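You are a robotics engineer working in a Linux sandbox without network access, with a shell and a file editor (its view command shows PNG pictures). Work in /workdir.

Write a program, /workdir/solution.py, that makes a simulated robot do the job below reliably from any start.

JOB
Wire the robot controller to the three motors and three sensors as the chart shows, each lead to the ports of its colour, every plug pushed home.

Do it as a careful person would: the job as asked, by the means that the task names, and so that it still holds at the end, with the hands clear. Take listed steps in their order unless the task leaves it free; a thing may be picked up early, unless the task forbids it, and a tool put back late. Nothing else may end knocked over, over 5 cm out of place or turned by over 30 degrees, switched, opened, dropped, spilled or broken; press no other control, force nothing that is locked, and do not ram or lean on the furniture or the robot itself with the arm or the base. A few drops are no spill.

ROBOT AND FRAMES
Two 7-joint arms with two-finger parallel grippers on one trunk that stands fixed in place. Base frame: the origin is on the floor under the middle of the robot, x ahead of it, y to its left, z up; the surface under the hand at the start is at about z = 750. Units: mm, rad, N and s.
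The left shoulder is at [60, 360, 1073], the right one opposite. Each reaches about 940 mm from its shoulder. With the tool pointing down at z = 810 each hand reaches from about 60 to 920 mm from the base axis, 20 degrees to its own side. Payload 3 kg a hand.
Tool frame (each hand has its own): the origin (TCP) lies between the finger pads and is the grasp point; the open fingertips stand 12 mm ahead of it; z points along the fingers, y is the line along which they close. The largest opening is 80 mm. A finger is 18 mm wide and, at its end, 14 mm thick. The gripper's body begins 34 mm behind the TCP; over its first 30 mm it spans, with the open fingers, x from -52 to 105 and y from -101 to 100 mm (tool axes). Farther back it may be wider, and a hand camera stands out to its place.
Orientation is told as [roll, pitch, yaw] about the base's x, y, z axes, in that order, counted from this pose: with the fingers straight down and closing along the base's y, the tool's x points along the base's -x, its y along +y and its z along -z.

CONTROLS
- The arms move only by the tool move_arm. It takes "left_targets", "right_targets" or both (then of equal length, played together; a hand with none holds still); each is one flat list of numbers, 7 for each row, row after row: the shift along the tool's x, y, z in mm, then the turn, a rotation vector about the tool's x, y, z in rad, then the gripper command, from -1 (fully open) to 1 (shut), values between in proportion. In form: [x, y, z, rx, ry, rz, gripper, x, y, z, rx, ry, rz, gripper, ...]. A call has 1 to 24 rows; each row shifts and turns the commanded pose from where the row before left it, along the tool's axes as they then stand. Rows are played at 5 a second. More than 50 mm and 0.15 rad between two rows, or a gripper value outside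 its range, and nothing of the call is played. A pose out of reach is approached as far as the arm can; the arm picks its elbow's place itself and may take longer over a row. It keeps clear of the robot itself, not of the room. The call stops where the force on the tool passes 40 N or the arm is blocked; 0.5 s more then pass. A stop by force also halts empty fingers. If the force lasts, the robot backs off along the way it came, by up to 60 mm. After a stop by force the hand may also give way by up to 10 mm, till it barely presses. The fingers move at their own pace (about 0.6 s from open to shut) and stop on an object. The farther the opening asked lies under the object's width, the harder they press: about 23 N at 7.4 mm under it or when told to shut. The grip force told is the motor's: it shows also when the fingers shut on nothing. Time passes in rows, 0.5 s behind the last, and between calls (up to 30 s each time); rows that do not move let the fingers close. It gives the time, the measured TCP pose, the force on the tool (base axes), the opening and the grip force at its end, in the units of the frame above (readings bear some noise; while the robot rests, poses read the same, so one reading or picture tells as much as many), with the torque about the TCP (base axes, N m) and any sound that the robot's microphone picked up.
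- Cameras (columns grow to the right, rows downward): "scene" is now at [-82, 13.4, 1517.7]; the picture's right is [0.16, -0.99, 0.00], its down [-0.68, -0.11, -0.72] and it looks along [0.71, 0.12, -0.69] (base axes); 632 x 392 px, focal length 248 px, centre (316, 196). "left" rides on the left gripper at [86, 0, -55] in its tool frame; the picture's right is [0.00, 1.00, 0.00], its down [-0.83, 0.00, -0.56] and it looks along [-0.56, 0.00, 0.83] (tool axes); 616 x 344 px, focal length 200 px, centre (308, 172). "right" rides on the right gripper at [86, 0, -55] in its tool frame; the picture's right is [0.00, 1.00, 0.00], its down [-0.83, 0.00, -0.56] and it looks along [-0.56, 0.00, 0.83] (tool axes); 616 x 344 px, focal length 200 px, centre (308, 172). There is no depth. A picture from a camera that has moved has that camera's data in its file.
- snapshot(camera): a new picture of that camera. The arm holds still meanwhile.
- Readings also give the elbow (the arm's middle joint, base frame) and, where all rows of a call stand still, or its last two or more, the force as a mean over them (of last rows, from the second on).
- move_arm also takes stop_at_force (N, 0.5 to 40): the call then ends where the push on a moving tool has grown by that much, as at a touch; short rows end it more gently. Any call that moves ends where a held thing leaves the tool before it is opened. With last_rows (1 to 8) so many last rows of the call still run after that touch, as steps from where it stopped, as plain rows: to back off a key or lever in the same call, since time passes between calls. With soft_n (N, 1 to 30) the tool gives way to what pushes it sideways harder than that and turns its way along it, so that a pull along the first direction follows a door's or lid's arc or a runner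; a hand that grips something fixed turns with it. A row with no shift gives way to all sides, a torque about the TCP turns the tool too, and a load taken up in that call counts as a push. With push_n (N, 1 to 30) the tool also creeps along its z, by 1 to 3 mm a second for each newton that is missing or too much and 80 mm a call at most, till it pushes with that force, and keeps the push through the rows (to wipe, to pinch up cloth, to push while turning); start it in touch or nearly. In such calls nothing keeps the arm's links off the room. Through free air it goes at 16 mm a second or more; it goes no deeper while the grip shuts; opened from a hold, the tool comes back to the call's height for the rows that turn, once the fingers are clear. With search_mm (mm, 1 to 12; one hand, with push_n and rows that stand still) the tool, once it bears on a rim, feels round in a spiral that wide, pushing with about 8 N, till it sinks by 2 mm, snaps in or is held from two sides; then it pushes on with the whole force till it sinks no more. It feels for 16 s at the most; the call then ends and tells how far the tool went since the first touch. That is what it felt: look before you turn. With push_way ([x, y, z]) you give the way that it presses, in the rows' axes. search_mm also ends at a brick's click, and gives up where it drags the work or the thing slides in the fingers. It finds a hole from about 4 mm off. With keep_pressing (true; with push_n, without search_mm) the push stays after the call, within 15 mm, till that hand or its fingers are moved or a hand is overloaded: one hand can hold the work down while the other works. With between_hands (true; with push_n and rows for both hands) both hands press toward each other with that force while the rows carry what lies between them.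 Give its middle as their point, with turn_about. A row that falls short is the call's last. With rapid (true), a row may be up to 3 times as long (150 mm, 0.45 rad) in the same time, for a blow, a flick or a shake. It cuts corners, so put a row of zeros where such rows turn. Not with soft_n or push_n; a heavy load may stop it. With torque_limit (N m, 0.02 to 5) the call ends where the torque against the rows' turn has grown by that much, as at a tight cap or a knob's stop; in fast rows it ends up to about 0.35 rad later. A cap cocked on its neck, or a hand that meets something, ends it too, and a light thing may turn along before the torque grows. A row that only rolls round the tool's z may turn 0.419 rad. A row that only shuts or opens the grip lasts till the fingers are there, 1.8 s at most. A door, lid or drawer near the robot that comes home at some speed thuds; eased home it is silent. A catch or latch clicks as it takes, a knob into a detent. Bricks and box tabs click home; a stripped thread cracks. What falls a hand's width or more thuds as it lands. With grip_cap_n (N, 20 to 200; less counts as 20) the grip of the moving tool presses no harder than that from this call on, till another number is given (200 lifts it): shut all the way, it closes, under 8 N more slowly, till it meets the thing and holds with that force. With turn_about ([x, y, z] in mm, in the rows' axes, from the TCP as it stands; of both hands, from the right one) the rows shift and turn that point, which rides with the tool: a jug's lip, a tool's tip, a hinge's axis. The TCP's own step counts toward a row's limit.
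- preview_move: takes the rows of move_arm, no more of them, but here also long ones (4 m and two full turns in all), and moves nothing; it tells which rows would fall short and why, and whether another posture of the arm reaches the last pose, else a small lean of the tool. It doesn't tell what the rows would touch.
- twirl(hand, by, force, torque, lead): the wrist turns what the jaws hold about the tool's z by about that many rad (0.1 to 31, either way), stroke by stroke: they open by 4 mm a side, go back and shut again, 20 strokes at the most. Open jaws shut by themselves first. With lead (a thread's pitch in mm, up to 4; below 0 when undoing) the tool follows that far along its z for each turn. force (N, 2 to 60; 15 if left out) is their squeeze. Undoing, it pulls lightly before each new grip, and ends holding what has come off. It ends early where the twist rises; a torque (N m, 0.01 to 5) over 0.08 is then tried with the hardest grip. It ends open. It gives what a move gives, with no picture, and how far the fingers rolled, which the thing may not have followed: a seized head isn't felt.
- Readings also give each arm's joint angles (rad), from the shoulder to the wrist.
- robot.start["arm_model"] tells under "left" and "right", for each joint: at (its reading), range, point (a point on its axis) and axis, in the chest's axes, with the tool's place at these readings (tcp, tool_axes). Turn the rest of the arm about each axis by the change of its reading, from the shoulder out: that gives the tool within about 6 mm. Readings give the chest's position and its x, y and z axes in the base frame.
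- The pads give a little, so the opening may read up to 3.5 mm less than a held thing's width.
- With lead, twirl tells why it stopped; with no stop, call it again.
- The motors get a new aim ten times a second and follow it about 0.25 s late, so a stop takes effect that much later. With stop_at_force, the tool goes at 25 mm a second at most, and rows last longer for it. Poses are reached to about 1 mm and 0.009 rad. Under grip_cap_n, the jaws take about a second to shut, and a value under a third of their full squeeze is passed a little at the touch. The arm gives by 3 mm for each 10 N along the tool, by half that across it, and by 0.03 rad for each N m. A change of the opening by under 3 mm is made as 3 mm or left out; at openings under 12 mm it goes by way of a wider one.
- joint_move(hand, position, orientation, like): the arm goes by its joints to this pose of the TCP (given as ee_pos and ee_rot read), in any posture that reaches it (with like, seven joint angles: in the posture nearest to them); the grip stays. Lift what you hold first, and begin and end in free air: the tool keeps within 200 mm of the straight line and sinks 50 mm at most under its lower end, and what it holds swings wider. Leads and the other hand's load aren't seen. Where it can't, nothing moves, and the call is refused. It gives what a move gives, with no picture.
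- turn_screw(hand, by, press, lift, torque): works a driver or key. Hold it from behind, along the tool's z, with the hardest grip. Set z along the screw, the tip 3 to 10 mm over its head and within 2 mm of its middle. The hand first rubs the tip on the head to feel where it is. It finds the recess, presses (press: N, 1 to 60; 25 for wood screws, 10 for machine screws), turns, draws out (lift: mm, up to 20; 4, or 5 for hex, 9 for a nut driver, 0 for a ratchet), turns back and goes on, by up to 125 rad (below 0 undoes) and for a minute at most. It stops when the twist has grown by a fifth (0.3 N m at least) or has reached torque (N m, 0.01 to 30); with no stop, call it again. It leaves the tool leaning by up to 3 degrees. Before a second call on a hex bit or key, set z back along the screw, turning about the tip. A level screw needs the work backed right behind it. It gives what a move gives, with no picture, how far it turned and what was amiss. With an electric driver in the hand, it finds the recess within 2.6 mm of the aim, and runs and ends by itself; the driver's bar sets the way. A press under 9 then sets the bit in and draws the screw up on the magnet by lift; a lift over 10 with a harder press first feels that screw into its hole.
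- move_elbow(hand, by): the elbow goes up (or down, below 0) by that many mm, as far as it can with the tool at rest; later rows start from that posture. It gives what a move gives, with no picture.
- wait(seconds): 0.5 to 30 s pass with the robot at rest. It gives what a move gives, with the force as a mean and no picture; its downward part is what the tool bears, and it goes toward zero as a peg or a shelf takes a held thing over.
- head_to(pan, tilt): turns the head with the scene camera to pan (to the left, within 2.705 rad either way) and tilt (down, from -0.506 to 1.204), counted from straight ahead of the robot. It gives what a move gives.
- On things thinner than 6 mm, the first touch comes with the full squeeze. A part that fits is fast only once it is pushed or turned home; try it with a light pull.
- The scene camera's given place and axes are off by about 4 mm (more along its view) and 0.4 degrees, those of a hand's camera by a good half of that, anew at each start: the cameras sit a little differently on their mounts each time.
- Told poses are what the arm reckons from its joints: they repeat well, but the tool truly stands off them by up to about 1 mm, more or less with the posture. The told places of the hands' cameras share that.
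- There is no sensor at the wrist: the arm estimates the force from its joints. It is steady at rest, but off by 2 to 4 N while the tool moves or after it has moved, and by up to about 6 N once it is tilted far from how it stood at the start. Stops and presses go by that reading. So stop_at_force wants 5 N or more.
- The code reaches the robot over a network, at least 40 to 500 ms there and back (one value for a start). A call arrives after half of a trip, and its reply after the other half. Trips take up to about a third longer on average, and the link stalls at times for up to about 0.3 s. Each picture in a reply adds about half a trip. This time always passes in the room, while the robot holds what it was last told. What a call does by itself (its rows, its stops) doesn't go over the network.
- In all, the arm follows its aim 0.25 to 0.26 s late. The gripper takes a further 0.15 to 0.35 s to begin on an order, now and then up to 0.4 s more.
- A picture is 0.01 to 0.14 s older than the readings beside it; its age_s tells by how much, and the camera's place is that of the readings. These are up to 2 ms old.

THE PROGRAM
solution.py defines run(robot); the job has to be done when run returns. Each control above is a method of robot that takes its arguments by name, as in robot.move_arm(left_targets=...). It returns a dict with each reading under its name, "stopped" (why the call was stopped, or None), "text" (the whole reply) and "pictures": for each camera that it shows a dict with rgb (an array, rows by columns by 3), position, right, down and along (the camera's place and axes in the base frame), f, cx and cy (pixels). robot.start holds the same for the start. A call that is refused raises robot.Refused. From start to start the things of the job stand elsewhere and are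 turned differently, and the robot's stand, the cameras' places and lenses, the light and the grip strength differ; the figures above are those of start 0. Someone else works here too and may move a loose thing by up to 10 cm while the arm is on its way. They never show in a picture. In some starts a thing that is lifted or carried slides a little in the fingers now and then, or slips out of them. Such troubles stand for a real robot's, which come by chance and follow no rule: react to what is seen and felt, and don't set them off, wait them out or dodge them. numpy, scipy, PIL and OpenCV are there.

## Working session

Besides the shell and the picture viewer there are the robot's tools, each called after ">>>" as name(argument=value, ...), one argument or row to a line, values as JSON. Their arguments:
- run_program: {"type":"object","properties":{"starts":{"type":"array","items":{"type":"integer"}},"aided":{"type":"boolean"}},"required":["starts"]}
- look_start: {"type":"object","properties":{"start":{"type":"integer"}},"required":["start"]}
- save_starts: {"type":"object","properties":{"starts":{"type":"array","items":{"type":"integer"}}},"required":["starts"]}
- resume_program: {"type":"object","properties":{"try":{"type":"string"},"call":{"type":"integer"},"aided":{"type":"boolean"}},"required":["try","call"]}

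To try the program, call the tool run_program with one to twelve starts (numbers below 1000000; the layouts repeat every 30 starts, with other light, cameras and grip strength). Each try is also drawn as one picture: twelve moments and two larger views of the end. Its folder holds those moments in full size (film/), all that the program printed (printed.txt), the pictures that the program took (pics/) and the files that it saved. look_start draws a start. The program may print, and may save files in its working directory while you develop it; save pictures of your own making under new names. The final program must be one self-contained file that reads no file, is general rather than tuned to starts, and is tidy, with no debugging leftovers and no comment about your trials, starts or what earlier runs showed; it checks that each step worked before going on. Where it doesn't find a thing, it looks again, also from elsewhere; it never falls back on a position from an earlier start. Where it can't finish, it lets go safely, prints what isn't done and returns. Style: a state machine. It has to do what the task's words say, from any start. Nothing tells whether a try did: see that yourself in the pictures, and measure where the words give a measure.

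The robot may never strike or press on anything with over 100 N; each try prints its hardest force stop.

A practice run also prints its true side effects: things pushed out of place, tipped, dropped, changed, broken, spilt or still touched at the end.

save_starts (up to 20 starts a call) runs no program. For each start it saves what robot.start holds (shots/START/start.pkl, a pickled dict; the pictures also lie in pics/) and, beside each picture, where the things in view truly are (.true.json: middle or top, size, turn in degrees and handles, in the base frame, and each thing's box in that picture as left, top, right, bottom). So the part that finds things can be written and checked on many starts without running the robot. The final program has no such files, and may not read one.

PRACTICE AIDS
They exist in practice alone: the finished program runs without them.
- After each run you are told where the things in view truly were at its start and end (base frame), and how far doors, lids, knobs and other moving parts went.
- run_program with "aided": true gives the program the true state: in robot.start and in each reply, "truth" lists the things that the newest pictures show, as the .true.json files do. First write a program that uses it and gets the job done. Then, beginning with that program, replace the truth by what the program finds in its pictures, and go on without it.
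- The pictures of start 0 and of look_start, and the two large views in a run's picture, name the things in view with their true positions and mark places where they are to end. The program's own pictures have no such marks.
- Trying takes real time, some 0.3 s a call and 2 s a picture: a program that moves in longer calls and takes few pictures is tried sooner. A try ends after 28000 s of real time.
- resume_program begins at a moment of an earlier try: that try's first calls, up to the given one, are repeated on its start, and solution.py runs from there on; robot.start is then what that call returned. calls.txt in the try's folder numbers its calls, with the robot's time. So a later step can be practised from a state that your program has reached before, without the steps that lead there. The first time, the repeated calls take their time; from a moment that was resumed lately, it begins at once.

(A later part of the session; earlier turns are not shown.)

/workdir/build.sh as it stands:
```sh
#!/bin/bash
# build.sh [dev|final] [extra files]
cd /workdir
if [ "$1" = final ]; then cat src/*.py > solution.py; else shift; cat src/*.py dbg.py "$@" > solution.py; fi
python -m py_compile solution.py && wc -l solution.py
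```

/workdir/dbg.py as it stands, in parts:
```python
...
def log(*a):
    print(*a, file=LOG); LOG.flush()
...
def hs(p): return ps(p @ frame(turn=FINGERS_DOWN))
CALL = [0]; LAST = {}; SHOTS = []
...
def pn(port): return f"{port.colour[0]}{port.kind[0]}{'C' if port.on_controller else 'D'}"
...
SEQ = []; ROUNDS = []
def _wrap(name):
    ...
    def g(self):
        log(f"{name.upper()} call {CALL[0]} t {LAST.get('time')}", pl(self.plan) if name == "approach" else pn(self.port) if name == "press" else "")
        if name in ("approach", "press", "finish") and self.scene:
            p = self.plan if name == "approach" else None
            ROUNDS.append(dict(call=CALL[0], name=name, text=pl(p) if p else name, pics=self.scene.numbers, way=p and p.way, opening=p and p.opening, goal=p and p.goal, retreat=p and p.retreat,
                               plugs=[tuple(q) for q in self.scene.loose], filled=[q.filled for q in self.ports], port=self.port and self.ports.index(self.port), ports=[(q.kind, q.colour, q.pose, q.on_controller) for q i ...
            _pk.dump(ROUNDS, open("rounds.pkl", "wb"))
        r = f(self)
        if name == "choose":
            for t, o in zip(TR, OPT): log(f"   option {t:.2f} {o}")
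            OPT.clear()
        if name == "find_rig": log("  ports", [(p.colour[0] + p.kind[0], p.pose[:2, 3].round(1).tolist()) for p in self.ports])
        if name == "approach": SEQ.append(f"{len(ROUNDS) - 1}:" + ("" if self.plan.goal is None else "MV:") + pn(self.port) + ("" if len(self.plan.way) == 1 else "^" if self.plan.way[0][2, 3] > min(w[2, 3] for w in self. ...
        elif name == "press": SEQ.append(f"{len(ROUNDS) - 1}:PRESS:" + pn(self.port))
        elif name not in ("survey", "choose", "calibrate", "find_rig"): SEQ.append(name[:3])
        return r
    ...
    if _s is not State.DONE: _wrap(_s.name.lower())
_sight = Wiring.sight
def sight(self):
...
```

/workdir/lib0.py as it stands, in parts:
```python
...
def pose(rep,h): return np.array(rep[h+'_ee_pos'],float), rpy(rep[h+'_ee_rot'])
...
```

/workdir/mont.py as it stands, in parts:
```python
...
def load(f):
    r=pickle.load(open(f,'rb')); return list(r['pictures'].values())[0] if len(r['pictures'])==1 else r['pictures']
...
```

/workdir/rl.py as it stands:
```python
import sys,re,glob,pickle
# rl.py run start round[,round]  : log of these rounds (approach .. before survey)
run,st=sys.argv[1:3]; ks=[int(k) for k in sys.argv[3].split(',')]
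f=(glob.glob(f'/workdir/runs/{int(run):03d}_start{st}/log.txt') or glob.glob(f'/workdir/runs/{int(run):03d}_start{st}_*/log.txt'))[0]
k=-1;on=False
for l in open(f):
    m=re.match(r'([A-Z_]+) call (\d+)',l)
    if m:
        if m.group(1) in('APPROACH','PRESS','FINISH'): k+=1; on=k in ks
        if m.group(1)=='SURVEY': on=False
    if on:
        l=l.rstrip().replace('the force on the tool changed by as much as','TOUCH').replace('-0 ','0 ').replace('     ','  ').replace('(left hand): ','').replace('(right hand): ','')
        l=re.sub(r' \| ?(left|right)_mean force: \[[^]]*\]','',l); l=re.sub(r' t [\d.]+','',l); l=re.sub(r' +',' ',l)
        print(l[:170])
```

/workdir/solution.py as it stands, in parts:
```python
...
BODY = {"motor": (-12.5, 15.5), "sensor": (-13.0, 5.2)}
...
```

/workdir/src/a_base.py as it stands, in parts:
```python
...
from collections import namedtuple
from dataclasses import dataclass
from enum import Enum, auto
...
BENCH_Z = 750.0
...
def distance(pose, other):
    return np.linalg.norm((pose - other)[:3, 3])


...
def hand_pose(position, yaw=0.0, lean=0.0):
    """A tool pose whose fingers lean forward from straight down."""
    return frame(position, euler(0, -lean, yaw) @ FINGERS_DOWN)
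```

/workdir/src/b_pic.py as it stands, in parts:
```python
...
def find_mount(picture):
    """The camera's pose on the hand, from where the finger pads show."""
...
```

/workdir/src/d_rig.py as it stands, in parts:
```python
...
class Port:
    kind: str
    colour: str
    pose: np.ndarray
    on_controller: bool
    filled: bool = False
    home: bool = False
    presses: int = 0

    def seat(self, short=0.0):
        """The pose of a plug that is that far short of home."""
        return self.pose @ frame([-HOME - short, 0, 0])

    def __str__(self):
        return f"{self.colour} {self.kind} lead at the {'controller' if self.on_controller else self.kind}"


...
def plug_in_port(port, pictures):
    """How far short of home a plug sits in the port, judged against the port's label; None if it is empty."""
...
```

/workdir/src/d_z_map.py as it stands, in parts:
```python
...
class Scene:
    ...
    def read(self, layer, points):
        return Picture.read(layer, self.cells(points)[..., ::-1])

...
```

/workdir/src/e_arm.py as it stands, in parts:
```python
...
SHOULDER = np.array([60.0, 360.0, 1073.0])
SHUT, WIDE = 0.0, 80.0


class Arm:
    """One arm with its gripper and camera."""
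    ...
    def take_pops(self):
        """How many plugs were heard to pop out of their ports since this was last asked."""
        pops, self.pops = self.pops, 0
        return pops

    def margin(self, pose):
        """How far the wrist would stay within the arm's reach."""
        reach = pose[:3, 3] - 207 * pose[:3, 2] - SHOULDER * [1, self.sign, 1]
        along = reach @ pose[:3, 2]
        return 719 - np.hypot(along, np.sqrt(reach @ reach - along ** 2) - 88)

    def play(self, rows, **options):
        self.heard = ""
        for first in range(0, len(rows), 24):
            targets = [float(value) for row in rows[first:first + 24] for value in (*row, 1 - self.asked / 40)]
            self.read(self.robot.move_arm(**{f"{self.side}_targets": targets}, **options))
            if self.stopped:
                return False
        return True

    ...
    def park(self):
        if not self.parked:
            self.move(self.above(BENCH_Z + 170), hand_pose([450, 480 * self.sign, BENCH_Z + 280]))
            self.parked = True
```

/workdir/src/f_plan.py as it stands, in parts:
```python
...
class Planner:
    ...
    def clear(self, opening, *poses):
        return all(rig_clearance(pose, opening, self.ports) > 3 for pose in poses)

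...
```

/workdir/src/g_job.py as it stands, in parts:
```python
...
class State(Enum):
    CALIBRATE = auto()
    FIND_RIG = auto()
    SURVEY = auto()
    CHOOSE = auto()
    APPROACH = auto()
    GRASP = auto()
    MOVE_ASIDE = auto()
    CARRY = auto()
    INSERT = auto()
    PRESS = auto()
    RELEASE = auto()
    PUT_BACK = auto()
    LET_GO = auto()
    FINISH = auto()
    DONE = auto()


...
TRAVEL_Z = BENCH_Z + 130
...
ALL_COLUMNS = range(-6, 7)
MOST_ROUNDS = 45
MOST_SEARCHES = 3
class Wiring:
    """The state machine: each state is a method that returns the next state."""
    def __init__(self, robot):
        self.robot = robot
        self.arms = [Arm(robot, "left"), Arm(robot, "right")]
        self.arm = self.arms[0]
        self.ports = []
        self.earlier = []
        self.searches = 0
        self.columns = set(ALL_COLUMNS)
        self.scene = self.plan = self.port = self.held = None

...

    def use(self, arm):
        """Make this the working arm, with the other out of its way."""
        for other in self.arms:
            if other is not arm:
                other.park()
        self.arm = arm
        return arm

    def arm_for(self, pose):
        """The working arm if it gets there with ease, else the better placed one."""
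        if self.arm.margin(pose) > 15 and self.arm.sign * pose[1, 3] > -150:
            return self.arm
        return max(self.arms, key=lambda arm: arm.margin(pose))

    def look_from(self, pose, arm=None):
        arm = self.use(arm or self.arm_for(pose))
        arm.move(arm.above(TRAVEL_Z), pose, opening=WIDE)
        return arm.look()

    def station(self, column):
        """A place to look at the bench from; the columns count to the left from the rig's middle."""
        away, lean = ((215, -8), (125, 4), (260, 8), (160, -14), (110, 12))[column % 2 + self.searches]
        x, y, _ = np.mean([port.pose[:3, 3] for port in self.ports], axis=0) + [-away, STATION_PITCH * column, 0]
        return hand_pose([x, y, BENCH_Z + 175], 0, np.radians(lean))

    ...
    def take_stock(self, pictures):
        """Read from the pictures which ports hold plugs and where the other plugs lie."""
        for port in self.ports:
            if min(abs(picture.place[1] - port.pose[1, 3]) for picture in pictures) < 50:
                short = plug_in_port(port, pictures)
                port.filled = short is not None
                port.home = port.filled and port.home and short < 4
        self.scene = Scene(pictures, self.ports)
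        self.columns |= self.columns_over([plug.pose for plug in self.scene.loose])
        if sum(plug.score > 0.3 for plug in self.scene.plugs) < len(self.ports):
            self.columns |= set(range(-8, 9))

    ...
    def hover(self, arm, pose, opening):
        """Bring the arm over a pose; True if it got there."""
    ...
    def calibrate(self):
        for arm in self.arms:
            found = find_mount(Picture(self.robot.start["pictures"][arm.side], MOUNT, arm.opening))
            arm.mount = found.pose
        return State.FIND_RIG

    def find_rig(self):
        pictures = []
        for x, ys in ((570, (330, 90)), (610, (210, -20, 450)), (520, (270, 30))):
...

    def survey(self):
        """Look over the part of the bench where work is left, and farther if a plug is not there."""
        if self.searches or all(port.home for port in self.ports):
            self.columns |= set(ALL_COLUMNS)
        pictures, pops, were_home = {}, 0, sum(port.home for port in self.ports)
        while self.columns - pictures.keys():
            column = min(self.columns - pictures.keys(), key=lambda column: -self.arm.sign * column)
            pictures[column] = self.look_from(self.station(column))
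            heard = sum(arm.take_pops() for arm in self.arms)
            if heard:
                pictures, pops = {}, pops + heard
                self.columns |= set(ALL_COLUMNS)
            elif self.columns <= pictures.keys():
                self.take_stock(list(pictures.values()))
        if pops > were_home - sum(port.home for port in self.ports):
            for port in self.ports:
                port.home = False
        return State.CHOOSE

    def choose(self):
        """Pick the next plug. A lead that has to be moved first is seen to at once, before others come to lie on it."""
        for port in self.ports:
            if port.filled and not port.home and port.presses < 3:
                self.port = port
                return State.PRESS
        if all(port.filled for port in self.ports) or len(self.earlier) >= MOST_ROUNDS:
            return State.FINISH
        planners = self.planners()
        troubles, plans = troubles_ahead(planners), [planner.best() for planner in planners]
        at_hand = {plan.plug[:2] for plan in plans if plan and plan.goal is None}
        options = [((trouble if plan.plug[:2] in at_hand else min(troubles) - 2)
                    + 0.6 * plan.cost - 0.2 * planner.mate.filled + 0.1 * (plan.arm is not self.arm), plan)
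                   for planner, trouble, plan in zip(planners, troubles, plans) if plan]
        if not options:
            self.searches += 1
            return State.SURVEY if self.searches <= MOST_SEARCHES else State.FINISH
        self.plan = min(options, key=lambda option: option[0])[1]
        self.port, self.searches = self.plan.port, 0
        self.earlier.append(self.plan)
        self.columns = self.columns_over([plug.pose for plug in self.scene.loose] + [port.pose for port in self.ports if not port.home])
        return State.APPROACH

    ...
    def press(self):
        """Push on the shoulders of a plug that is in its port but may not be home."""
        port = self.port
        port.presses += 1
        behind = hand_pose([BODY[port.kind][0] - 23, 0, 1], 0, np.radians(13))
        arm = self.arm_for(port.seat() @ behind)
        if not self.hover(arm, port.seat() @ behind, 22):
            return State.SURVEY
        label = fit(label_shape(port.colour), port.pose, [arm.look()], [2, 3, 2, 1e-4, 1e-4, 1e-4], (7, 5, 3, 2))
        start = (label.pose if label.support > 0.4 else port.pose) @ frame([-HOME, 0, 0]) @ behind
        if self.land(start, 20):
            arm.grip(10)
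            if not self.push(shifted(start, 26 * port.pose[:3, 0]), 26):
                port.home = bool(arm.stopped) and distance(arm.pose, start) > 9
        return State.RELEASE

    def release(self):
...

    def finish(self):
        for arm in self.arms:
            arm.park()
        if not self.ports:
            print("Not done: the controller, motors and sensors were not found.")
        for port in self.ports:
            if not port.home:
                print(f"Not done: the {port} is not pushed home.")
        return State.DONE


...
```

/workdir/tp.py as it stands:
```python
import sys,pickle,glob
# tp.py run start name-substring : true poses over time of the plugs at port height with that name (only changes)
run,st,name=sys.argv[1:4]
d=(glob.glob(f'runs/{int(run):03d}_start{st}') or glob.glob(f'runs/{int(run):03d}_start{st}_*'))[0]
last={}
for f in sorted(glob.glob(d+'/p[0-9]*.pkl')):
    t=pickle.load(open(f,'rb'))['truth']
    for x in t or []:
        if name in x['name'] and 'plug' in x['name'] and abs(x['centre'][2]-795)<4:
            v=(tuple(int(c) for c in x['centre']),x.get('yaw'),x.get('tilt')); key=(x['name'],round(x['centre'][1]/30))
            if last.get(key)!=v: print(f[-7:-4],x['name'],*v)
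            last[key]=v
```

```bash
cd /workdir; grep -n "^     l .*q \[\|^[A-Z]" runs/019_start0/log.txt | awk -F: '$1>180 && $1<475' | sed -E 's/ F \[[^]]*\]//; s/ w [0-9.]+ t [0-9.]+//; s/stopped.*//; s/left hand.*/REACH/' | cut -c1-110 | awk 'NR%2==0' | head -70; python - <<'E'
import re,glob,numpy as np
for f in sorted(glob.glob('/workdir/runs/019_start*/log.txt')):
    o=f.split('/')[3]
    for h in 'lr':
        Q=np.array([[float(x) for x in m.split()] for m in re.findall(r'^     '+h+r' \d+r.* q \[([^]]*)\]',open(f).read(),re.M)])
        o+=f'  {h} q1 {Q[:,0].min():.1f}..{Q[:,0].max():.1f} q3 {Q[:,2].min():.1f}..{Q[:,2].max():.1f} q5 {Q[:,3].min():.1f}..{Q[:,3].max():.1f} q7 {Q[:,4].min():.1f}..{Q[:,4].max():.1f}'
    print(o)
import pickle
s=pickle.load(open('/workdir/shots/0/start.pkl','rb'))
for h in ('left','right'):
    m=s['arm_model'][h]; print(h,[j['range'] for j in m['joints']] if 'joints' in m else m.keys())
E
```

```text
184:     l 4r  -> (670.7,506.5,924.1|r1 p-4 y0) q [-0.2  0.4 -0.1  0.  -0.3]   
188:     l 4r  -> (669.0,347.3,925.5|r-0 p-4 y0) q [0.  0.3 0.  0.  0. ]   
203:CHOOSE call 115 t 226.7 
215:     l 9r  -> (680.5,324.4,819.6|r-0 p-18 y-25) q [-0.1  0.6  0.2  0.2 -0.6]   
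219:     l 1r  -> (681.9,323.8,815.6|r-0 p-18 y-25) q [-0.1  0.6  0.2  0.2 -0.6]   
221:     l 12r 8 -> (682.1,325.0,765.3|r0 p-18 y-25) q [-0.1  0.7  0.2  0.1 -0.6]   
223:CARRY call 121 t 257.3 
225:INSERT call 122 t 266.1 
233:     l 23r 20 -> (776.4,371.2,802.7|r0 p-18 y0) q [ 0.1  0.8 -0.1  0.2 -0.1] heard: snap 
235:     l 2r  -> (776.4,371.2,802.6|r-0 p-18 y1) q [ 0.1  0.8 -0.1  0.2 -0.1]   
237:SURVEY call 128 t 277.2 
240:     l 4r  -> (670.4,506.0,924.6|r0 p-4 y0) q [-0.1  0.4 -0.2  0.1 -0.3]   
244:     l 4r  -> (669.9,346.4,925.2|r-0 p-4 y-0) q [ 0.1  0.3 -0.1  0.  -0. ]   
248:     l 4r  -> (670.7,186.0,924.4|r-0 p-3 y-0) q [ 0.3  0.4 -0.  -0.   0.3]   
252:     l 4r  -> (669.5,25.8,925.2|r0 p-3 y0) q [ 0.5  0.6  0.  -0.1  0.6]   
256:     l 4r  -> (670.1,-132.2,926.0|r-0 p-4 y0) q [ 0.6  0.9  0.1 -0.1  0.7]   
271:CHOOSE call 151 t 305.5 
283:     l 12r  -> (675.1,184.0,820.1|r-0 p-18 y-25) q [ 0.3  0.6 -0.   0.3 -0.4]   
287:     l 1r  -> (675.2,181.8,814.9|r-0 p-18 y-25) q [ 0.3  0.6 -0.   0.3 -0.4]   
289:     l 12r 8 -> (676.0,182.4,765.5|r-0 p-18 y-26) q [ 0.3  0.7  0.   0.3 -0.4]   
291:CARRY call 158 t 339.9 
293:INSERT call 159 t 351.6 
301:     l 24r 20 -> (775.6,296.2,803.1|r0 p-18 y0) q [ 0.3  0.8 -0.2  0.3 -0.1] heard: snap 
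303:     l 2r  -> (775.9,296.6,802.3|r0 p-18 y1) q [ 0.3  0.8 -0.2  0.3 -0.1]   
305:SURVEY call 165 t 362.4 
308:     l 4r  -> (671.4,507.3,923.8|r1 p-4 y0) q [ 0.1  0.4 -0.4  0.2 -0.4]   
312:     l 4r  -> (669.6,346.5,924.9|r-0 p-4 y0) q [ 0.3  0.4 -0.3  0.2 -0.1]   
316:     l 4r  -> (670.8,187.2,924.9|r0 p-4 y0) q [ 0.5  0.4 -0.3  0.1  0.2]   
320:     l 4r  -> (671.5,27.6,925.0|r-0 p-3 y0) q [ 0.7  0.6 -0.2  0.1  0.5]   
324:     l 4r  -> (669.5,-133.0,924.9|r0 p-4 y-0) q [ 0.8  0.9 -0.1  0.1  0.7]   
338:CHOOSE call 188 t 391.1 
349:     l 13r  -> (660.4,142.9,819.4|r-0 p-18 y-47) q [ 0.5  0.6 -0.2  0.7 -1.1]   
353:     l 1r  -> (659.2,142.0,815.6|r0 p-18 y-48) q [ 0.5  0.6 -0.2  0.7 -1.1]   
355:     l 11r 8 -> (659.9,141.5,766.8|r0 p-18 y-48) q [ 0.5  0.7 -0.1  0.8 -1.2]   
357:CARRY call 195 t 423.8 
359:INSERT call 196 t 433.0 
367:     l 24r 20 -> (775.4,123.4,804.0|r0 p-18 y0) q [ 0.8  1.  -0.6  0.7 -0. ] heard: snap 
369:     l 2r  -> (776.4,123.6,804.2|r0 p-19 y0) q [ 0.8  1.  -0.6  0.7 -0. ]   
371:SURVEY call 202 t 444.7 
374:     l 4r  -> (669.8,508.3,924.9|r0 p-4 y0) q [ 0.5  0.5 -0.8  0.5 -0.6]   
378:     l 4r  -> (669.5,346.9,924.1|r0 p-4 y0) q [ 0.8  0.5 -0.8  0.5 -0.3]   
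382:     l 4r  -> (669.5,187.0,924.3|r-0 p-3 y-0) q [ 1.   0.5 -0.7  0.5 -0. ]   
386:     l 4r  -> (670.4,27.2,925.1|r-0 p-4 y0) q [ 1.1  0.7 -0.7  0.5  0.2]   
390:     l 4r  -> (670.9,-132.5,924.0|r-0 p-4 y0) q [ 1.   1.  -0.6  0.5  0.5]   
403:CHOOSE call 225 t 476.8 
413:     l 11r  -> (663.7,285.8,819.7|r0 p-18 y-32) q [ 2.4 -0.7 -2.4 -1.   0.2]   
417:     l 3r  -> (643.8,296.9,813.9|r-0 p-3 y-32) q [ 2.4 -0.7 -2.3 -0.8  0.1]   
419:     l 12r 8 -> (643.8,296.4,762.5|r0 p-3 y-32) q [ 2.4 -0.9 -2.4 -1.   0.2]   
421:     l 10r 10 -> (665.0,283.1,766.2|r-1 p-18 y-31) q [ 2.4 -0.9 -2.4 -1.2  0.3]   
425:     l 2r  -> (665.0,284.3,764.7|r0 p-18 y-31) q [ 2.4 -0.9 -2.4 -1.2  0.4]   
427:     l 22r 14 -> (746.5,157.7,802.2|r0 p-18 y0) q [ 2.7 -1.1 -2.2 -1.4  1.1]   
432:     l 4r 10 -> (761.8,156.8,801.5|r-0 p-17 y0) q [ 2.7 -1.1 -2.2 -1.4  1. ]   
437:     l 12r 30 -> (776.1,156.7,801.8|r-1 p-17 y1) q [ 2.7 -1.2 -2.2 -1.3  1. ] heard: snap  
439:     l 1r  -> (776.0,156.8,801.6|r-1 p-18 y1) q [ 2.7 -1.2 -2.2 -1.4  1. ]   
441:     l 9r  -> (756.6,156.7,860.4|r-1 p-18 y1) q [ 2.6 -1.1 -2.1 -1.3  1. ]   
443:     l 12r  -> (581.6,586.4,926.8|r0 p8 y0) q [ 1.6 -0.8 -1.8 -0.9  0.2]   
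447:     l 4r  -> (581.5,425.3,923.9|r0 p8 y0) q [ 1.8 -0.8 -1.8 -0.9  0.5]   
451:     l 4r  -> (579.5,266.6,924.4|r0 p8 y0) q [ 2.1 -0.8 -1.8 -0.8  0.7]   
455:     l 4r  -> (579.9,106.7,924.7|r0 p7 y0) q [ 2.5 -0.8 -1.9 -0.8  1. ]   
459:     l 4r  -> (580.7,-52.9,922.6|r0 p8 y-0) q [ 2.9 -1.3 -1.7 -1.2  1.2]   
463:     l 14r  -> (449.2,481.1,1028.7|r-0 p-0 y-0) q [ 1.2 -1.4 -1.2 -1.2  0.6]   
019_start0  l q1 -0.3..2.9 q3 -2.4..0.2 q5 -1.9..0.8 q7 -1.2..1.7  r q1 -0.3..0.9 q3 -0.7..0.5 q5 -0.7..0.3 q7 -1.1..1.5
019_start12  l q1 -0.2..1.1 q3 -0.9..0.4 q5 -0.7..0.6 q7 -1.3..1.3  r q1 -0.1..2.2 q3 -2.1..0.3 q5 -0.7..1.2 q7 -1.2..1.1
019_start13  l q1 -1.2..0.6 q3 -0.3..1.2 q5 -1.4..0.3 q7 -0.5..2.1  r q1 0.1..2.0 q3 -1.9..0.1 q5 -0.8..1.2 q7 -1.5..1.3
019_start17  l q1 -0.6..0.9 q3 -0.4..0.8 q5 -0.8..0.1 q7 -0.4..2.1  r q1 -0.4..0.6 q3 -0.3..0.6 q5 -0.7..0.1 q7 -0.3..1.8
019_start18  l q1 -0.6..0.6 q3 -0.3..0.8 q5 -0.8..0.1 q7 -0.7..2.0  r q1 0.0..1.2 q3 -1.0..0.2 q5 -0.7..0.9 q7 -1.2..1.1
019_start2  l q1 -0.5..2.9 q3 -2.5..0.6 q5 -1.6..0.8 q7 -1.5..1.2  r q1 -1.1..0.8 q3 -0.6..0.9 q5 -0.7..0.4 q7 -0.5..1.7
019_start22  l q1 -0.7..0.5 q3 -0.2..0.7 q5 -0.8..0.1 q7 -0.5..2.0  r q1 0.0..2.6 q3 -2.4..0.2 q5 -0.7..1.1 q7 -1.5..1.9
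019_start24  l q1 -0.9..0.6 q3 -0.3..1.1 q5 -1.4..0.2 q7 -0.5..1.9  r q1 -0.3..1.0 q3 -0.8..0.5 q5 -0.7..0.3 q7 -0.8..1.2
019_start25  l q1 -0.0..1.4 q3 -1.1..0.3 q5 -0.7..0.6 q7 -0.6..1.9  r q1 -1.0..0.8 q3 -0.5..1.0 q5 -1.0..0.2 q7 -0.5..2.1
019_start28  l q1 -0.0..1.0 q3 -0.9..0.2 q5 -0.7..0.5 q7 -0.6..1.1  r q1 -0.9..0.7 q3 -0.3..0.9 q5 -0.9..0.2 q7 -0.6..2.0
019_start4  l q1 -0.6..0.5 q3 -0.2..0.6 q5 -0.7..0.1 q7 -0.4..1.4  r q1 -0.2..1.2 q3 -0.9..0.3 q5 -0.7..0.7 q7 -1.3..1.1
019_start5  l q1 -0.5..2.9 q3 -2.3..0.5 q5 -1.9..0.9 q7 -1.4..1.5  r q1 -0.2..0.7 q3 -0.4..0.4 q5 -0.7..0.1 q7 -0.3..1.9
left dict_keys(['at', 'range', 'point', 'axis', 'slides', 'tcp', 'tool_axes'])
right dict_keys(['at', 'range', 'point', 'axis', 'slides', 'tcp', 'tool_axes'])
```

```bash
cd /workdir; python - <<'E'
p='src/e_arm.py'; s=open(p).read()
s=s.replace('''SHUT, WIDE = 0.0, 80.0
''','''SHUT, WIDE = 0.0, 80.0
UPRIGHT = [0.0, -0.4, 0.0, 2.3, 0.0, 1.2, 0.0]
''')
s=s.replace("1 - self.asked / 40)]","1 - min(self.asked, WIDE) / 40)]")
s+='''
    def unwind(self):
        """Set an elbow upright that has drifted round, before a joint comes to its end."""
        if abs(self.joints[2]) > 1.3:
            self.park()
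            with suppress(self.robot.Refused):
                self.read(self.robot.joint_move(hand=self.side, position=self.pose[:3, 3].tolist(), orientation=[0.0] * 3, like=UPRIGHT))
'''
open(p,'w').write(s)
p='src/a_base.py'; s=open(p).read()
s=s.replace("from dataclasses","from contextlib import suppress\nfrom dataclasses")
open(p,'w').write(s)
p='src/d_rig.py'; s=open(p).read()
s=s.replace('''    presses: int = 0
''','''    presses: int = 0
    short: float = 0.0
    leeway: float = 1.0
''')
s=s.replace('''    def __str__(self):''','''    def check(self, pictures, doubt):
        """See whether a plug is in it, and whether that is still home. doubt: how far these pictures may mislead."""
        short = plug_in_port(self, pictures)
        self.filled = short is not None
        self.short = short or 0.0
        self.home = self.filled and self.home and short < self.leeway + doubt

    def __str__(self):''')
open(p,'w').write(s)
p='src/g_job.py'; s=open(p).read()
s=s.replace('''                short = plug_in_port(port, pictures)
                port.filled = short is not None
                port.home = port.filled and port.home and short < 4
''','''                port.check(pictures, 1.6)
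''')
s=s.replace('''    LET_GO = auto()
''','''    LET_GO = auto()
    INSPECT = auto()
''')
s=s.replace('''        if self.searches or all(port.home for port in self.ports):
            self.columns |= set(ALL_COLUMNS)
''','''        for arm in self.arms:
            arm.unwind()
        if all(port.filled for port in self.ports):
            return State.INSPECT
        if self.searches:
            self.columns |= set(ALL_COLUMNS)
''')
s=s.replace('''        if all(port.filled for port in self.ports) or len(self.earlier) >= MOST_ROUNDS:
''','''        if all(port.filled for port in self.ports) or len(self.earlier) >= MOST_ROUNDS:
''')
s=s.replace('''                port.home = bool(arm.stopped) and distance(arm.pose, start) > 9
''','''                port.home = bool(arm.stopped) and distance(arm.pose, start) > 9
                port.leeway = max(port.leeway, min(port.short, 2) + 0.8 * port.home)
''')
s=s.replace('''    def finish(self):''','''    def inspect(self):
        """With all ports filled, look at each from close by: a tug on its lead can ease a plug out without a sound."""
        ports = sorted(self.ports, key=lambda port: -self.arm.sign * port.pose[1, 3])
        pictures = [self.look_from(hand_pose([port.pose[0, 3] - 30, port.pose[1, 3], TRAVEL_Z], 0, np.radians(15))) for port in ports]
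        for port in ports:
            port.check(pictures, 0.0)
        self.columns = set(ALL_COLUMNS)
        return State.CHOOSE if all(port.filled for port in ports) else State.SURVEY

    def finish(self):''')
open(p,'w').write(s)
E
cat > x_res.py <<'E'


# ======== resume harness
_cal = Wiring.calibrate
def calibrate(self):
    for arm in self.arms:
        arm.asked = WIDE
    for arm in self.arms:
        arm.mount = find_mount(self.look_from(hand_pose([520, 300 * arm.sign, BENCH_Z + 200]), arm)).pose
    return State.FIND_RIG
Wiring.calibrate = calibrate
_ts = Wiring.take_stock
FIRST = [1]
def take_stock(self, pictures):
    if FIRST:
        FIRST.clear()
        for p in self.ports: p.home = True
    _ts(self, pictures)
Wiring.take_stock = take_stock
E
grep -n "FINISH" runs/019_start{0,13,22}/log.txt; tail -3 runs/019_start0/calls.txt | cut -c1-150
```

```text
runs/019_start0/log.txt:886:FINISH call 535 t 1147.9 
runs/019_start13/log.txt:1141:FINISH call 686 t 1322.4 
runs/019_start22/log.txt:1182:FINISH call 748 t 1671.8 
533 1147.9 s move_arm
534 1148.1 s snapshot
535 1158.6 s move_arm
```

```bash
cd /workdir; python - <<'E'
p='src/g_job.py'; s=open(p).read()
a=s.index("    def survey(self):"); b=s.index("    def choose(self):")
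s=s[:a]+'''    def survey(self):
        """Look over the part of the bench where work is left, and farther if a plug is not there or pops out."""
        self.rounds += 1
        if self.rounds > MOST_ROUNDS:
            return State.FINISH
        for arm in self.arms:
            arm.unwind()
        if self.searches:
            self.columns |= set(ALL_COLUMNS)
        pictures = {}
        while self.columns - pictures.keys() and not self.all_filled():
            column = min(self.columns - pictures.keys(), key=lambda column: -self.arm.sign * column)
            pictures[column] = self.look_from(self.station(column))
            if self.popped():
                pictures = {}
                self.columns |= set(ALL_COLUMNS)
            elif self.columns <= pictures.keys():
                self.take_stock(list(pictures.values()))
        return State.INSPECT if self.all_filled() else State.CHOOSE

'''+s[b:]
s=s.replace('''        if all(port.filled for port in self.ports) or len(self.earlier) >= MOST_ROUNDS:
''','''        if self.all_filled():
''')
s=s.replace('''        return State.CHOOSE if all(port.filled for port in ports) else State.SURVEY
''','''        return State.CHOOSE if self.all_filled() and not self.popped() else State.SURVEY
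''')
s=s.replace('''        ports = sorted(self.ports, key=lambda port: -self.arm.sign * port.pose[1, 3])
''','''        self.popped()
        ports = sorted(self.ports, key=lambda port: -self.arm.sign * port.pose[1, 3])
''')
s=s.replace('''    def use(self, arm):''','''    def all_filled(self):
        return all(port.filled for port in self.ports)

    def popped(self):
        """Whether a plug was heard to pop out of its port since this was last asked."""
        return sum(arm.take_pops() for arm in self.arms) > 0

    def use(self, arm):''')
s=s.replace("MOST_ROUNDS = 45","MOST_ROUNDS = 60").replace("        self.searches = 0\n        self.columns = set(ALL","        self.rounds = self.searches = 0\n        self.columns = set(ALL")
open(p,'w').write(s)
p='dbg.py'; s=open(p).read()
s=s.replace('''        if name == "find_rig":''','''        if name == "inspect":
            log("   inspect", [round(float(p.short), 1) if p.filled else None for p in self.ports]); SEQ.append("[" + " ".join(f"{pn(p)}{p.short:.1f}" for p in self.ports if not p.home or p.short > 0.8) + "]")
        if name == "find_rig":''').replace('''("survey", "choose", "calibrate", "find_rig")''','''("survey", "choose", "calibrate", "find_rig", "inspect")''')
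s=s.replace('''_sight = Wiring.sight''','''_unw = Arm.unwind
def unwind(self):
    q = self.joints.copy(); _unw(self)
    if abs(q[2]) > 1.3: CALL[0] += 1; SEQ.append("(unwind)"); log("     unwind", q, self.joints, hs(self.pose))
Arm.unwind = unwind
_sight = Wiring.sight''')
open(p,'w').write(s)
E
./build.sh dev x_res.py
```

```text
1556 solution.py
```

>>> resume_program(
  try="runs/019_start0",
  call=535,
  aided=true,
)

```text
start 0: the program ran to its end; ended at 1320 s after 102 calls; force stops 1, the hardest at 40 N; side effects: none; picture: runs/020_start0/film.png
truly, at the start (base frame, mm): red motor lead middle [607.0, 486.0, 753.0]; red motor plug middle [732.0, 463.0, 757.0], turned -111.0 degrees; red motor plug middle [717.0, 422.0, 757.0], turned -111.0 degrees; yellow motor lead middle [563.0, 355.0, 753.0]; yellow motor plug middle [685.0, 322.0, 757.0], turned -115.0 degrees; yellow motor plug middle [667.0, 282.0, 757.0], turned -115.0 degrees; blue motor lead middle [557.0, 213.0, 753.0]; blue motor plug middle [680.0, 180.0, 757.0], turned -115.0 degrees; blue motor plug middle [661.0, 140.0, 757.0], turned -115.0 degrees; red sensor lead middle [618.0, 26.0, 753.0]; red sensor plug middle [731.0, 85.0, 757.0], turned -73.0 degrees; red sensor plug middle [744.0, 43.0, 757.0], turned -73.0 degrees; yellow sensor lead middle [577.0, -117.0, 756.0]; yellow sensor plug middle [688.0, -56.0, 758.0], turned -66.0 degrees; yellow sensor plug middle [701.0, -93.0, 758.0], turned -70.0 degrees; blue sensor lead middle [579.0, -112.0, 754.0]
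truly, at the end (base frame, mm): red motor lead middle [675.0, 318.0, 777.0]; red motor plug middle [780.0, 190.0, 795.0], turned -90.0 degrees; yellow motor lead middle [668.0, 264.0, 774.0]; yellow motor plug middle [780.0, 157.0, 795.0], turned -90.0 degrees; blue motor lead middle [664.0, 208.0, 773.0]; blue motor plug middle [780.0, 122.0, 795.0], turned -90.0 degrees; red sensor lead middle [687.0, -54.0, 781.0]; red sensor plug middle [780.0, 88.0, 795.0], turned -88.0 degrees; red sensor plug middle [780.0, -159.0, 795.0], turned -90.0 degrees; yellow sensor lead middle [665.0, -38.0, 774.0]; yellow sensor plug middle [780.0, 55.0, 795.0], turned -90.0 degrees; yellow sensor plug middle [780.0, -84.0, 795.0], turned -90.0 degrees; blue sensor lead middle [684.0, -93.0, 781.0]; blue sensor plug middle [779.0, 20.0, 795.0], turned -89.0 degrees; blue sensor plug middle [780.0, -234.0, 795.0], turned -91.0 degrees
[bsC1.6] 0:PRESS:bsC rel [] fin
```

```bash
cd /workdir; ls runs | tail -3; grep -n "inspect\|unwind" runs/020_start0/log.txt | cut -c1-200; python rl.py 20 0 0; python tp.py 20 0 "sensor"
```

```text
019_start4
019_start5
020_start0
73:   inspect [-0.1, 0.4, 0.2, -1.3, -0.1, -0.5, -0.6, -1.7, 1.6, -0.7, -1.0, -1.0]
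113:   inspect [0.0, 0.6, 0.2, -1.3, -0.5, -0.5, -1.2, -1.0, 0.3, -0.2, -0.9, -1.2]
PRESS call 67 bsC
 l 12r -> (744.0,23.0,850.9|r0 p-13 y0) F [-0.5 -1.7 1. ] w 21.9 q [ 0.9 1. -0.6 0.5 0.2]
 pic 31
 l 1r -> (741.7,22.8,845.7|r0 p-13 y0) F [ 1.7 -0.4 0.9] w 21.9 q [ 0.9 1. -0.6 0.5 0.2]
 l 6r 8 -> (742.5,21.4,817.4|r0 p-13 y0) F [ 1.7 -1. 1.5] w 21.9 q [ 0.9 1. -0.6 0.6 0.2]
 l 11r 8 -> (742.1,22.6,796.1|r0 p-13 y0) F [ 3.1 -1.7 -0.2] w 21.9 q [ 0.9 1. -0.6 0.6 0.2]
 l 2r -> (742.0,22.5,796.1|r0 p-13 y0) F [ 3. -1.7 -0.3] w 9.5 q [ 0.9 1. -0.6 0.6 0.2]
 l 24r 26 -> (755.7,21.5,792.0|r0 p-12 y0) F [ 0.5 -2. 2.3] w 9.9 q [ 0.9 1.1 -0.6 0.6 0.2] stopped in row 22 TOUCH
RELEASE call 74
 l 2r -> (756.2,20.9,791.2|r0 p-12 y0) F [ 3.9 -0.6 3.8] w 16.0 q [ 0.9 1.1 -0.6 0.6 0.2]
 l 9r -> (736.7,20.5,850.3|r0 p-12 y0) F [ 1.7 -1.6 1.5] w 15.8 q [ 0.9 0.9 -0.6 0.5 0.2]
000 red sensor plug (780, 88, 795) -88.0 90
000 red sensor plug (780, -159, 795) -90.0 91
000 yellow sensor plug (780, 55, 795) -90.0 90
000 yellow sensor plug (780, -84, 795) -90.0 90
```

```bash
cd /workdir; python rv.py 19:13:11,12,13 19:22:11,12,13,16,17,18,19,20,21 -c 4 -z 1.5 -h 150; python rl.py 19 22 12,13,14,15 | grep -v "pic \|fit " | grep "APPROACH\|TOUCH" | cut -c1-150
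```

```text
APPROACH call 467 ysC 4.73 r (668.9,-130.4,762.8|r0 p-3 y-65) open 16 back 96 land 47 side -20 skew 0 ret 0 goal (623.9,-208.3,762.8|r0 p-3 y-65)
 r 30r 10 -> (688.9,-176.8,767.5|r1 p-3 y-72) F [0. 0.7 1.2] w 22.5 q [ 0.9 0.9 -0.7 0.7 1.1] stopped in row 13 TOUCH
APPROACH call 489 ysC 4.23 r (689.3,-136.5,762.8|r0 p-3 y-44) open 27.0 back 84 land 74 side -44 skew 13 ret 0 goal (585.4,-196.5,762.8|r0 p-3 y-44)
APPROACH call 509 ysC 5.34 r (705.6,-132.7,762.8|r0 p-3 y-40) open 27.0 back 71 land 92 side -33 skew 0 ret 0 goal (588.6,-200.2,762.8|r0 p-3 y-40)
APPROACH call 530 ysC 6.80 l (669.9,-70.9,762.8|r0 p-3 y-26) open 23.0 back 141 land 155 side 51 skew 14 ret 0 goal (583.0,-47.6,762.8|r0 p-3 y-26)
 l 19r 10 -> (662.5,-61.6,767.7|r0 p-3 y-44) F [0.5 0.5 1.6] w 23.2 q [ 0.2 1.1 0.5 -0.6 0.1] stopped in row 14 TOUCH
```

View /workdir/v/a.png

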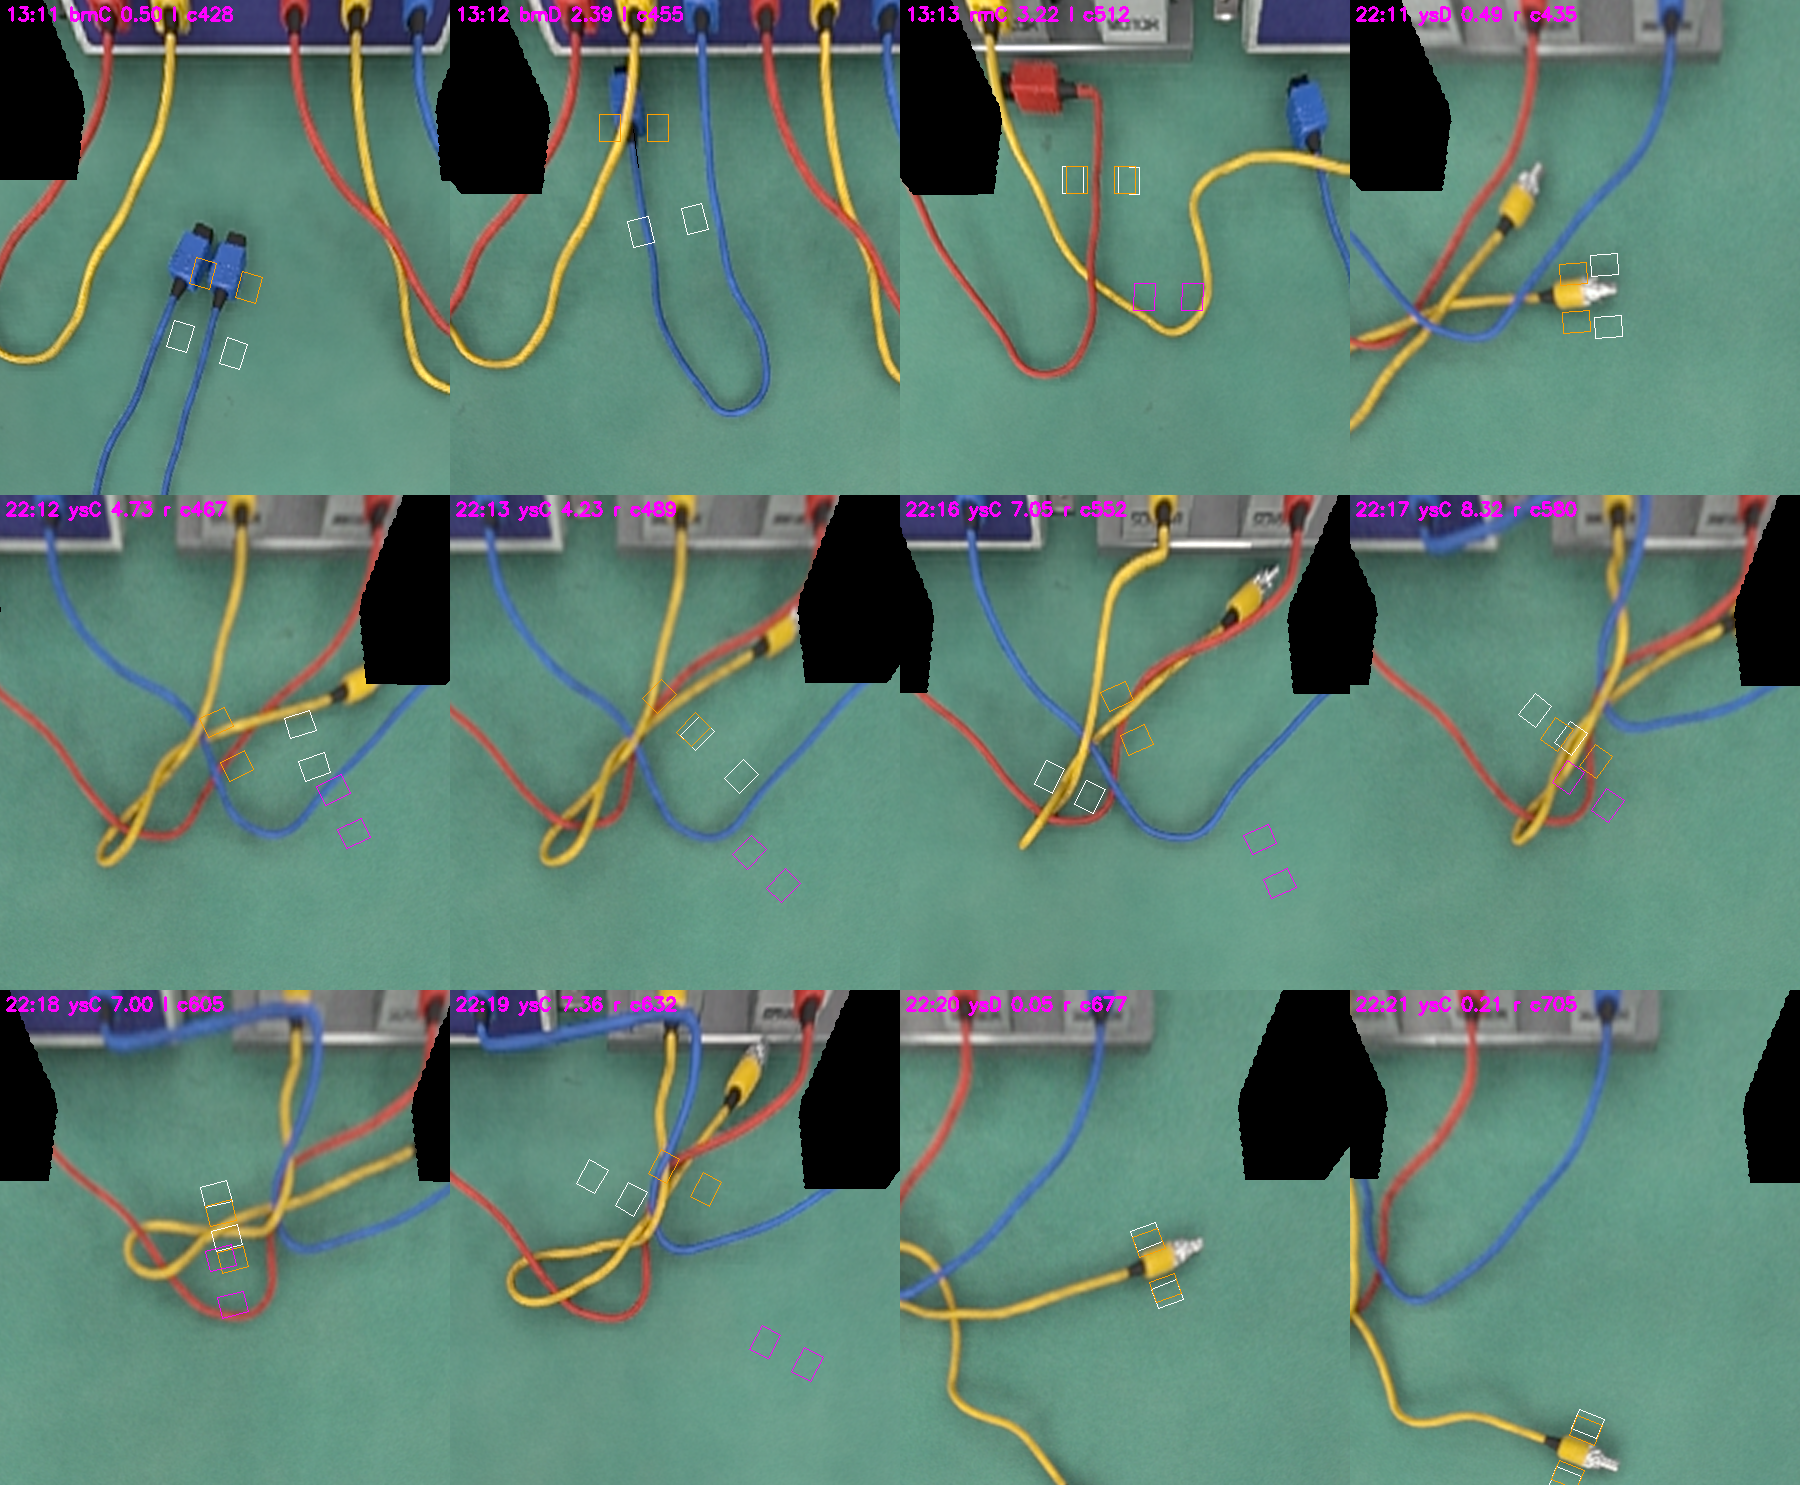

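```bash
cd /workdir; python - <<'E'
p='src/g_job.py'; s=open(p).read()
a=s.index("        behind = hand_pose([BODY"); b=s.index("        if not self.hover(arm, port.seat() @ behind")
s=s[:a]+'''        for lean in np.radians([5, 13, 20]):
            behind = hand_pose([BODY[port.kind][0] - 23, 0, 8], 0, lean)
            arm = self.arm_for(port.seat(-20) @ behind)
            if arm.margin(port.seat(-20) @ behind) > 6:
                break
'''+s[b:]
s=s.replace("26 * port.pose[:3, 0]), 26)","26 * port.pose[:3, 0]), 30)")
open(p,'w').write(s)
E
./build.sh dev x_res.py
```

```text
1559 solution.py
```

>>> resume_program(
  try="runs/019_start13",
  call=686,
  aided=true,
)

```text
refused: call: 1 to 685 in that try
```

>>> resume_program(
  try="runs/019_start0",
  call=535,
  aided=true,
)

```text
start 0: the program ran to its end; ended at 1317 s after 102 calls; force stops 0; side effects: none; picture: runs/021_start0/film.png
truly, at the start (base frame, mm): red motor lead middle [607.0, 486.0, 753.0]; red motor plug middle [732.0, 463.0, 757.0], turned -111.0 degrees; red motor plug middle [717.0, 422.0, 757.0], turned -111.0 degrees; yellow motor lead middle [563.0, 355.0, 753.0]; yellow motor plug middle [685.0, 322.0, 757.0], turned -115.0 degrees; yellow motor plug middle [667.0, 282.0, 757.0], turned -115.0 degrees; blue motor lead middle [557.0, 213.0, 753.0]; blue motor plug middle [680.0, 180.0, 757.0], turned -115.0 degrees; blue motor plug middle [661.0, 140.0, 757.0], turned -115.0 degrees; red sensor lead middle [618.0, 26.0, 753.0]; red sensor plug middle [731.0, 85.0, 757.0], turned -73.0 degrees; red sensor plug middle [744.0, 43.0, 757.0], turned -73.0 degrees; yellow sensor lead middle [577.0, -117.0, 756.0]; yellow sensor plug middle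 [688.0, -56.0, 758.0], turned -66.0 degrees; yellow sensor plug middle [701.0, -93.0, 758.0], turned -70.0 degrees; blue sensor lead middle [579.0, -112.0, 754.0]
truly, at the end (base frame, mm): red motor lead middle [675.0, 318.0, 777.0]; red motor plug middle [780.0, 190.0, 795.0], turned -90.0 degrees; yellow motor lead middle [668.0, 264.0, 774.0]; yellow motor plug middle [780.0, 157.0, 795.0], turned -90.0 degrees; blue motor lead middle [664.0, 208.0, 773.0]; blue motor plug middle [780.0, 122.0, 795.0], turned -90.0 degrees; red sensor lead middle [687.0, -54.0, 781.0]; red sensor plug middle [780.0, 88.0, 795.0], turned -88.0 degrees; red sensor plug middle [780.0, -159.0, 795.0], turned -90.0 degrees; yellow sensor lead middle [665.0, -38.0, 774.0]; yellow sensor plug middle [780.0, 55.0, 795.0], turned -90.0 degrees; yellow sensor plug middle [780.0, -84.0, 795.0], turned -90.0 degrees; blue sensor lead middle [685.0, -93.0, 781.0]; blue sensor plug middle [780.0, 21.0, 794.0], turned -90.0 degrees; blue sensor plug middle [780.0, -234.0, 795.0], turned -91.0 degrees
[bsC1.7] 0:PRESS:bsC rel [] fin
```

>>> resume_program(
  try="runs/019_start13",
  call=685,
  aided=true,
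)

```text
start 13: the program ran to its end; ended at 2228 s after 430 calls; force stops 2, the hardest at 40 N; side effects: none; picture: runs/022_start13/film.png
truly, at the start (base frame, mm): red motor lead middle [470.0, 406.0, 753.0]; red motor plug middle [593.0, 438.0, 757.0], turned -85.0 degrees; red motor plug middle [596.0, 394.0, 757.0], turned -85.0 degrees; yellow motor lead middle [499.0, 219.0, 753.0]; yellow motor plug middle [606.0, 287.0, 757.0], turned -67.0 degrees; yellow motor plug middle [623.0, 247.0, 757.0], turned -67.0 degrees; blue motor lead middle [433.0, 183.0, 755.0]; blue motor plug middle [558.0, 173.0, 758.0], turned -105.0 degrees; blue motor plug middle [549.0, 130.0, 757.0], turned -106.0 degrees; red sensor lead middle [492.0, 100.0, 753.0]; red sensor plug middle [610.0, 57.0, 757.0], turned -121.0 degrees; red sensor plug middle [591.0, 18.0, 757.0], turned -120.0 degrees; yellow sensor lead middle [515.0, -153.0, 754.0]; yellow sensor plug middle [604.0, -68.0, 757.0], turned -63.0 degrees; yellow sensor plug middle [645.0, -115.0, 757.0], turned -66.0 degrees; blue sensor lead middle [431.0, -211.0, 753.0]
truly, at the end (base frame, mm): red motor lead middle [583.0, 328.0, 774.0]; red motor plug middle [680.0, 446.0, 795.0], turned -90.0 degrees; red motor plug middle [680.0, 191.0, 794.0], turned -90.0 degrees; yellow motor lead middle [580.0, 276.0, 779.0]; yellow motor plug middle [680.0, 371.0, 794.0], turned -90.0 degrees; yellow motor plug middle [680.0, 157.0, 795.0], turned -91.0 degrees; blue motor lead middle [562.0, 209.0, 774.0]; blue motor plug middle [680.0, 296.0, 795.0], turned -90.0 degrees; blue motor plug middle [677.0, 122.0, 794.0], turned -87.0 degrees; red sensor lead middle [573.0, -35.0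, 777.0]; red sensor plug middle [680.0, 88.0, 795.0], turned -88.0 degrees; red sensor plug middle [680.0, -159.0, 795.0], turned -90.0 degrees; yellow sensor lead middle [561.0, -18.0, 772.0]; yellow sensor plug middle [681.0, 55.0, 795.0], turned -90.0 degrees; yellow sensor plug middle [680.0, -84.0, 795.0], turned -90.0 degrees; blue sensor lead middle [574.0, -107.0, 778.0]
Not done: the red sensor lead at the sensor is not pushed home.
Not done: the yellow sensor lead at the sensor is not pushed home.
Not done: the blue sensor lead at the sensor is not pushed home.
Not done: the red sensor lead at the controller is not pushed home.
Not done: the yellow sensor lead at the controller is not pushed home.
Not done: the blue sensor lead at the controller is not pushed home.
Not done: the red motor lead at the controller is not pushed home.
Not done: the yellow motor lead at the controller is not pushed home.
Not done: the blue motor lead at the controller is not pushed home.
Not done: the yellow motor lead at the motor is not pushed home.
Not done: the red motor lead at the motor is not pushed home.
Not done: the blue motor lead at the motor is not pushed home.
(unwind) 0:PRESS:ysD rel 1:PRESS:rsC rel 2:PRESS:ysC rel 3:PRESS:bmC rel 4:PRESS:rmD rel 5:PRESS:rsC rel (unwind) fin
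```

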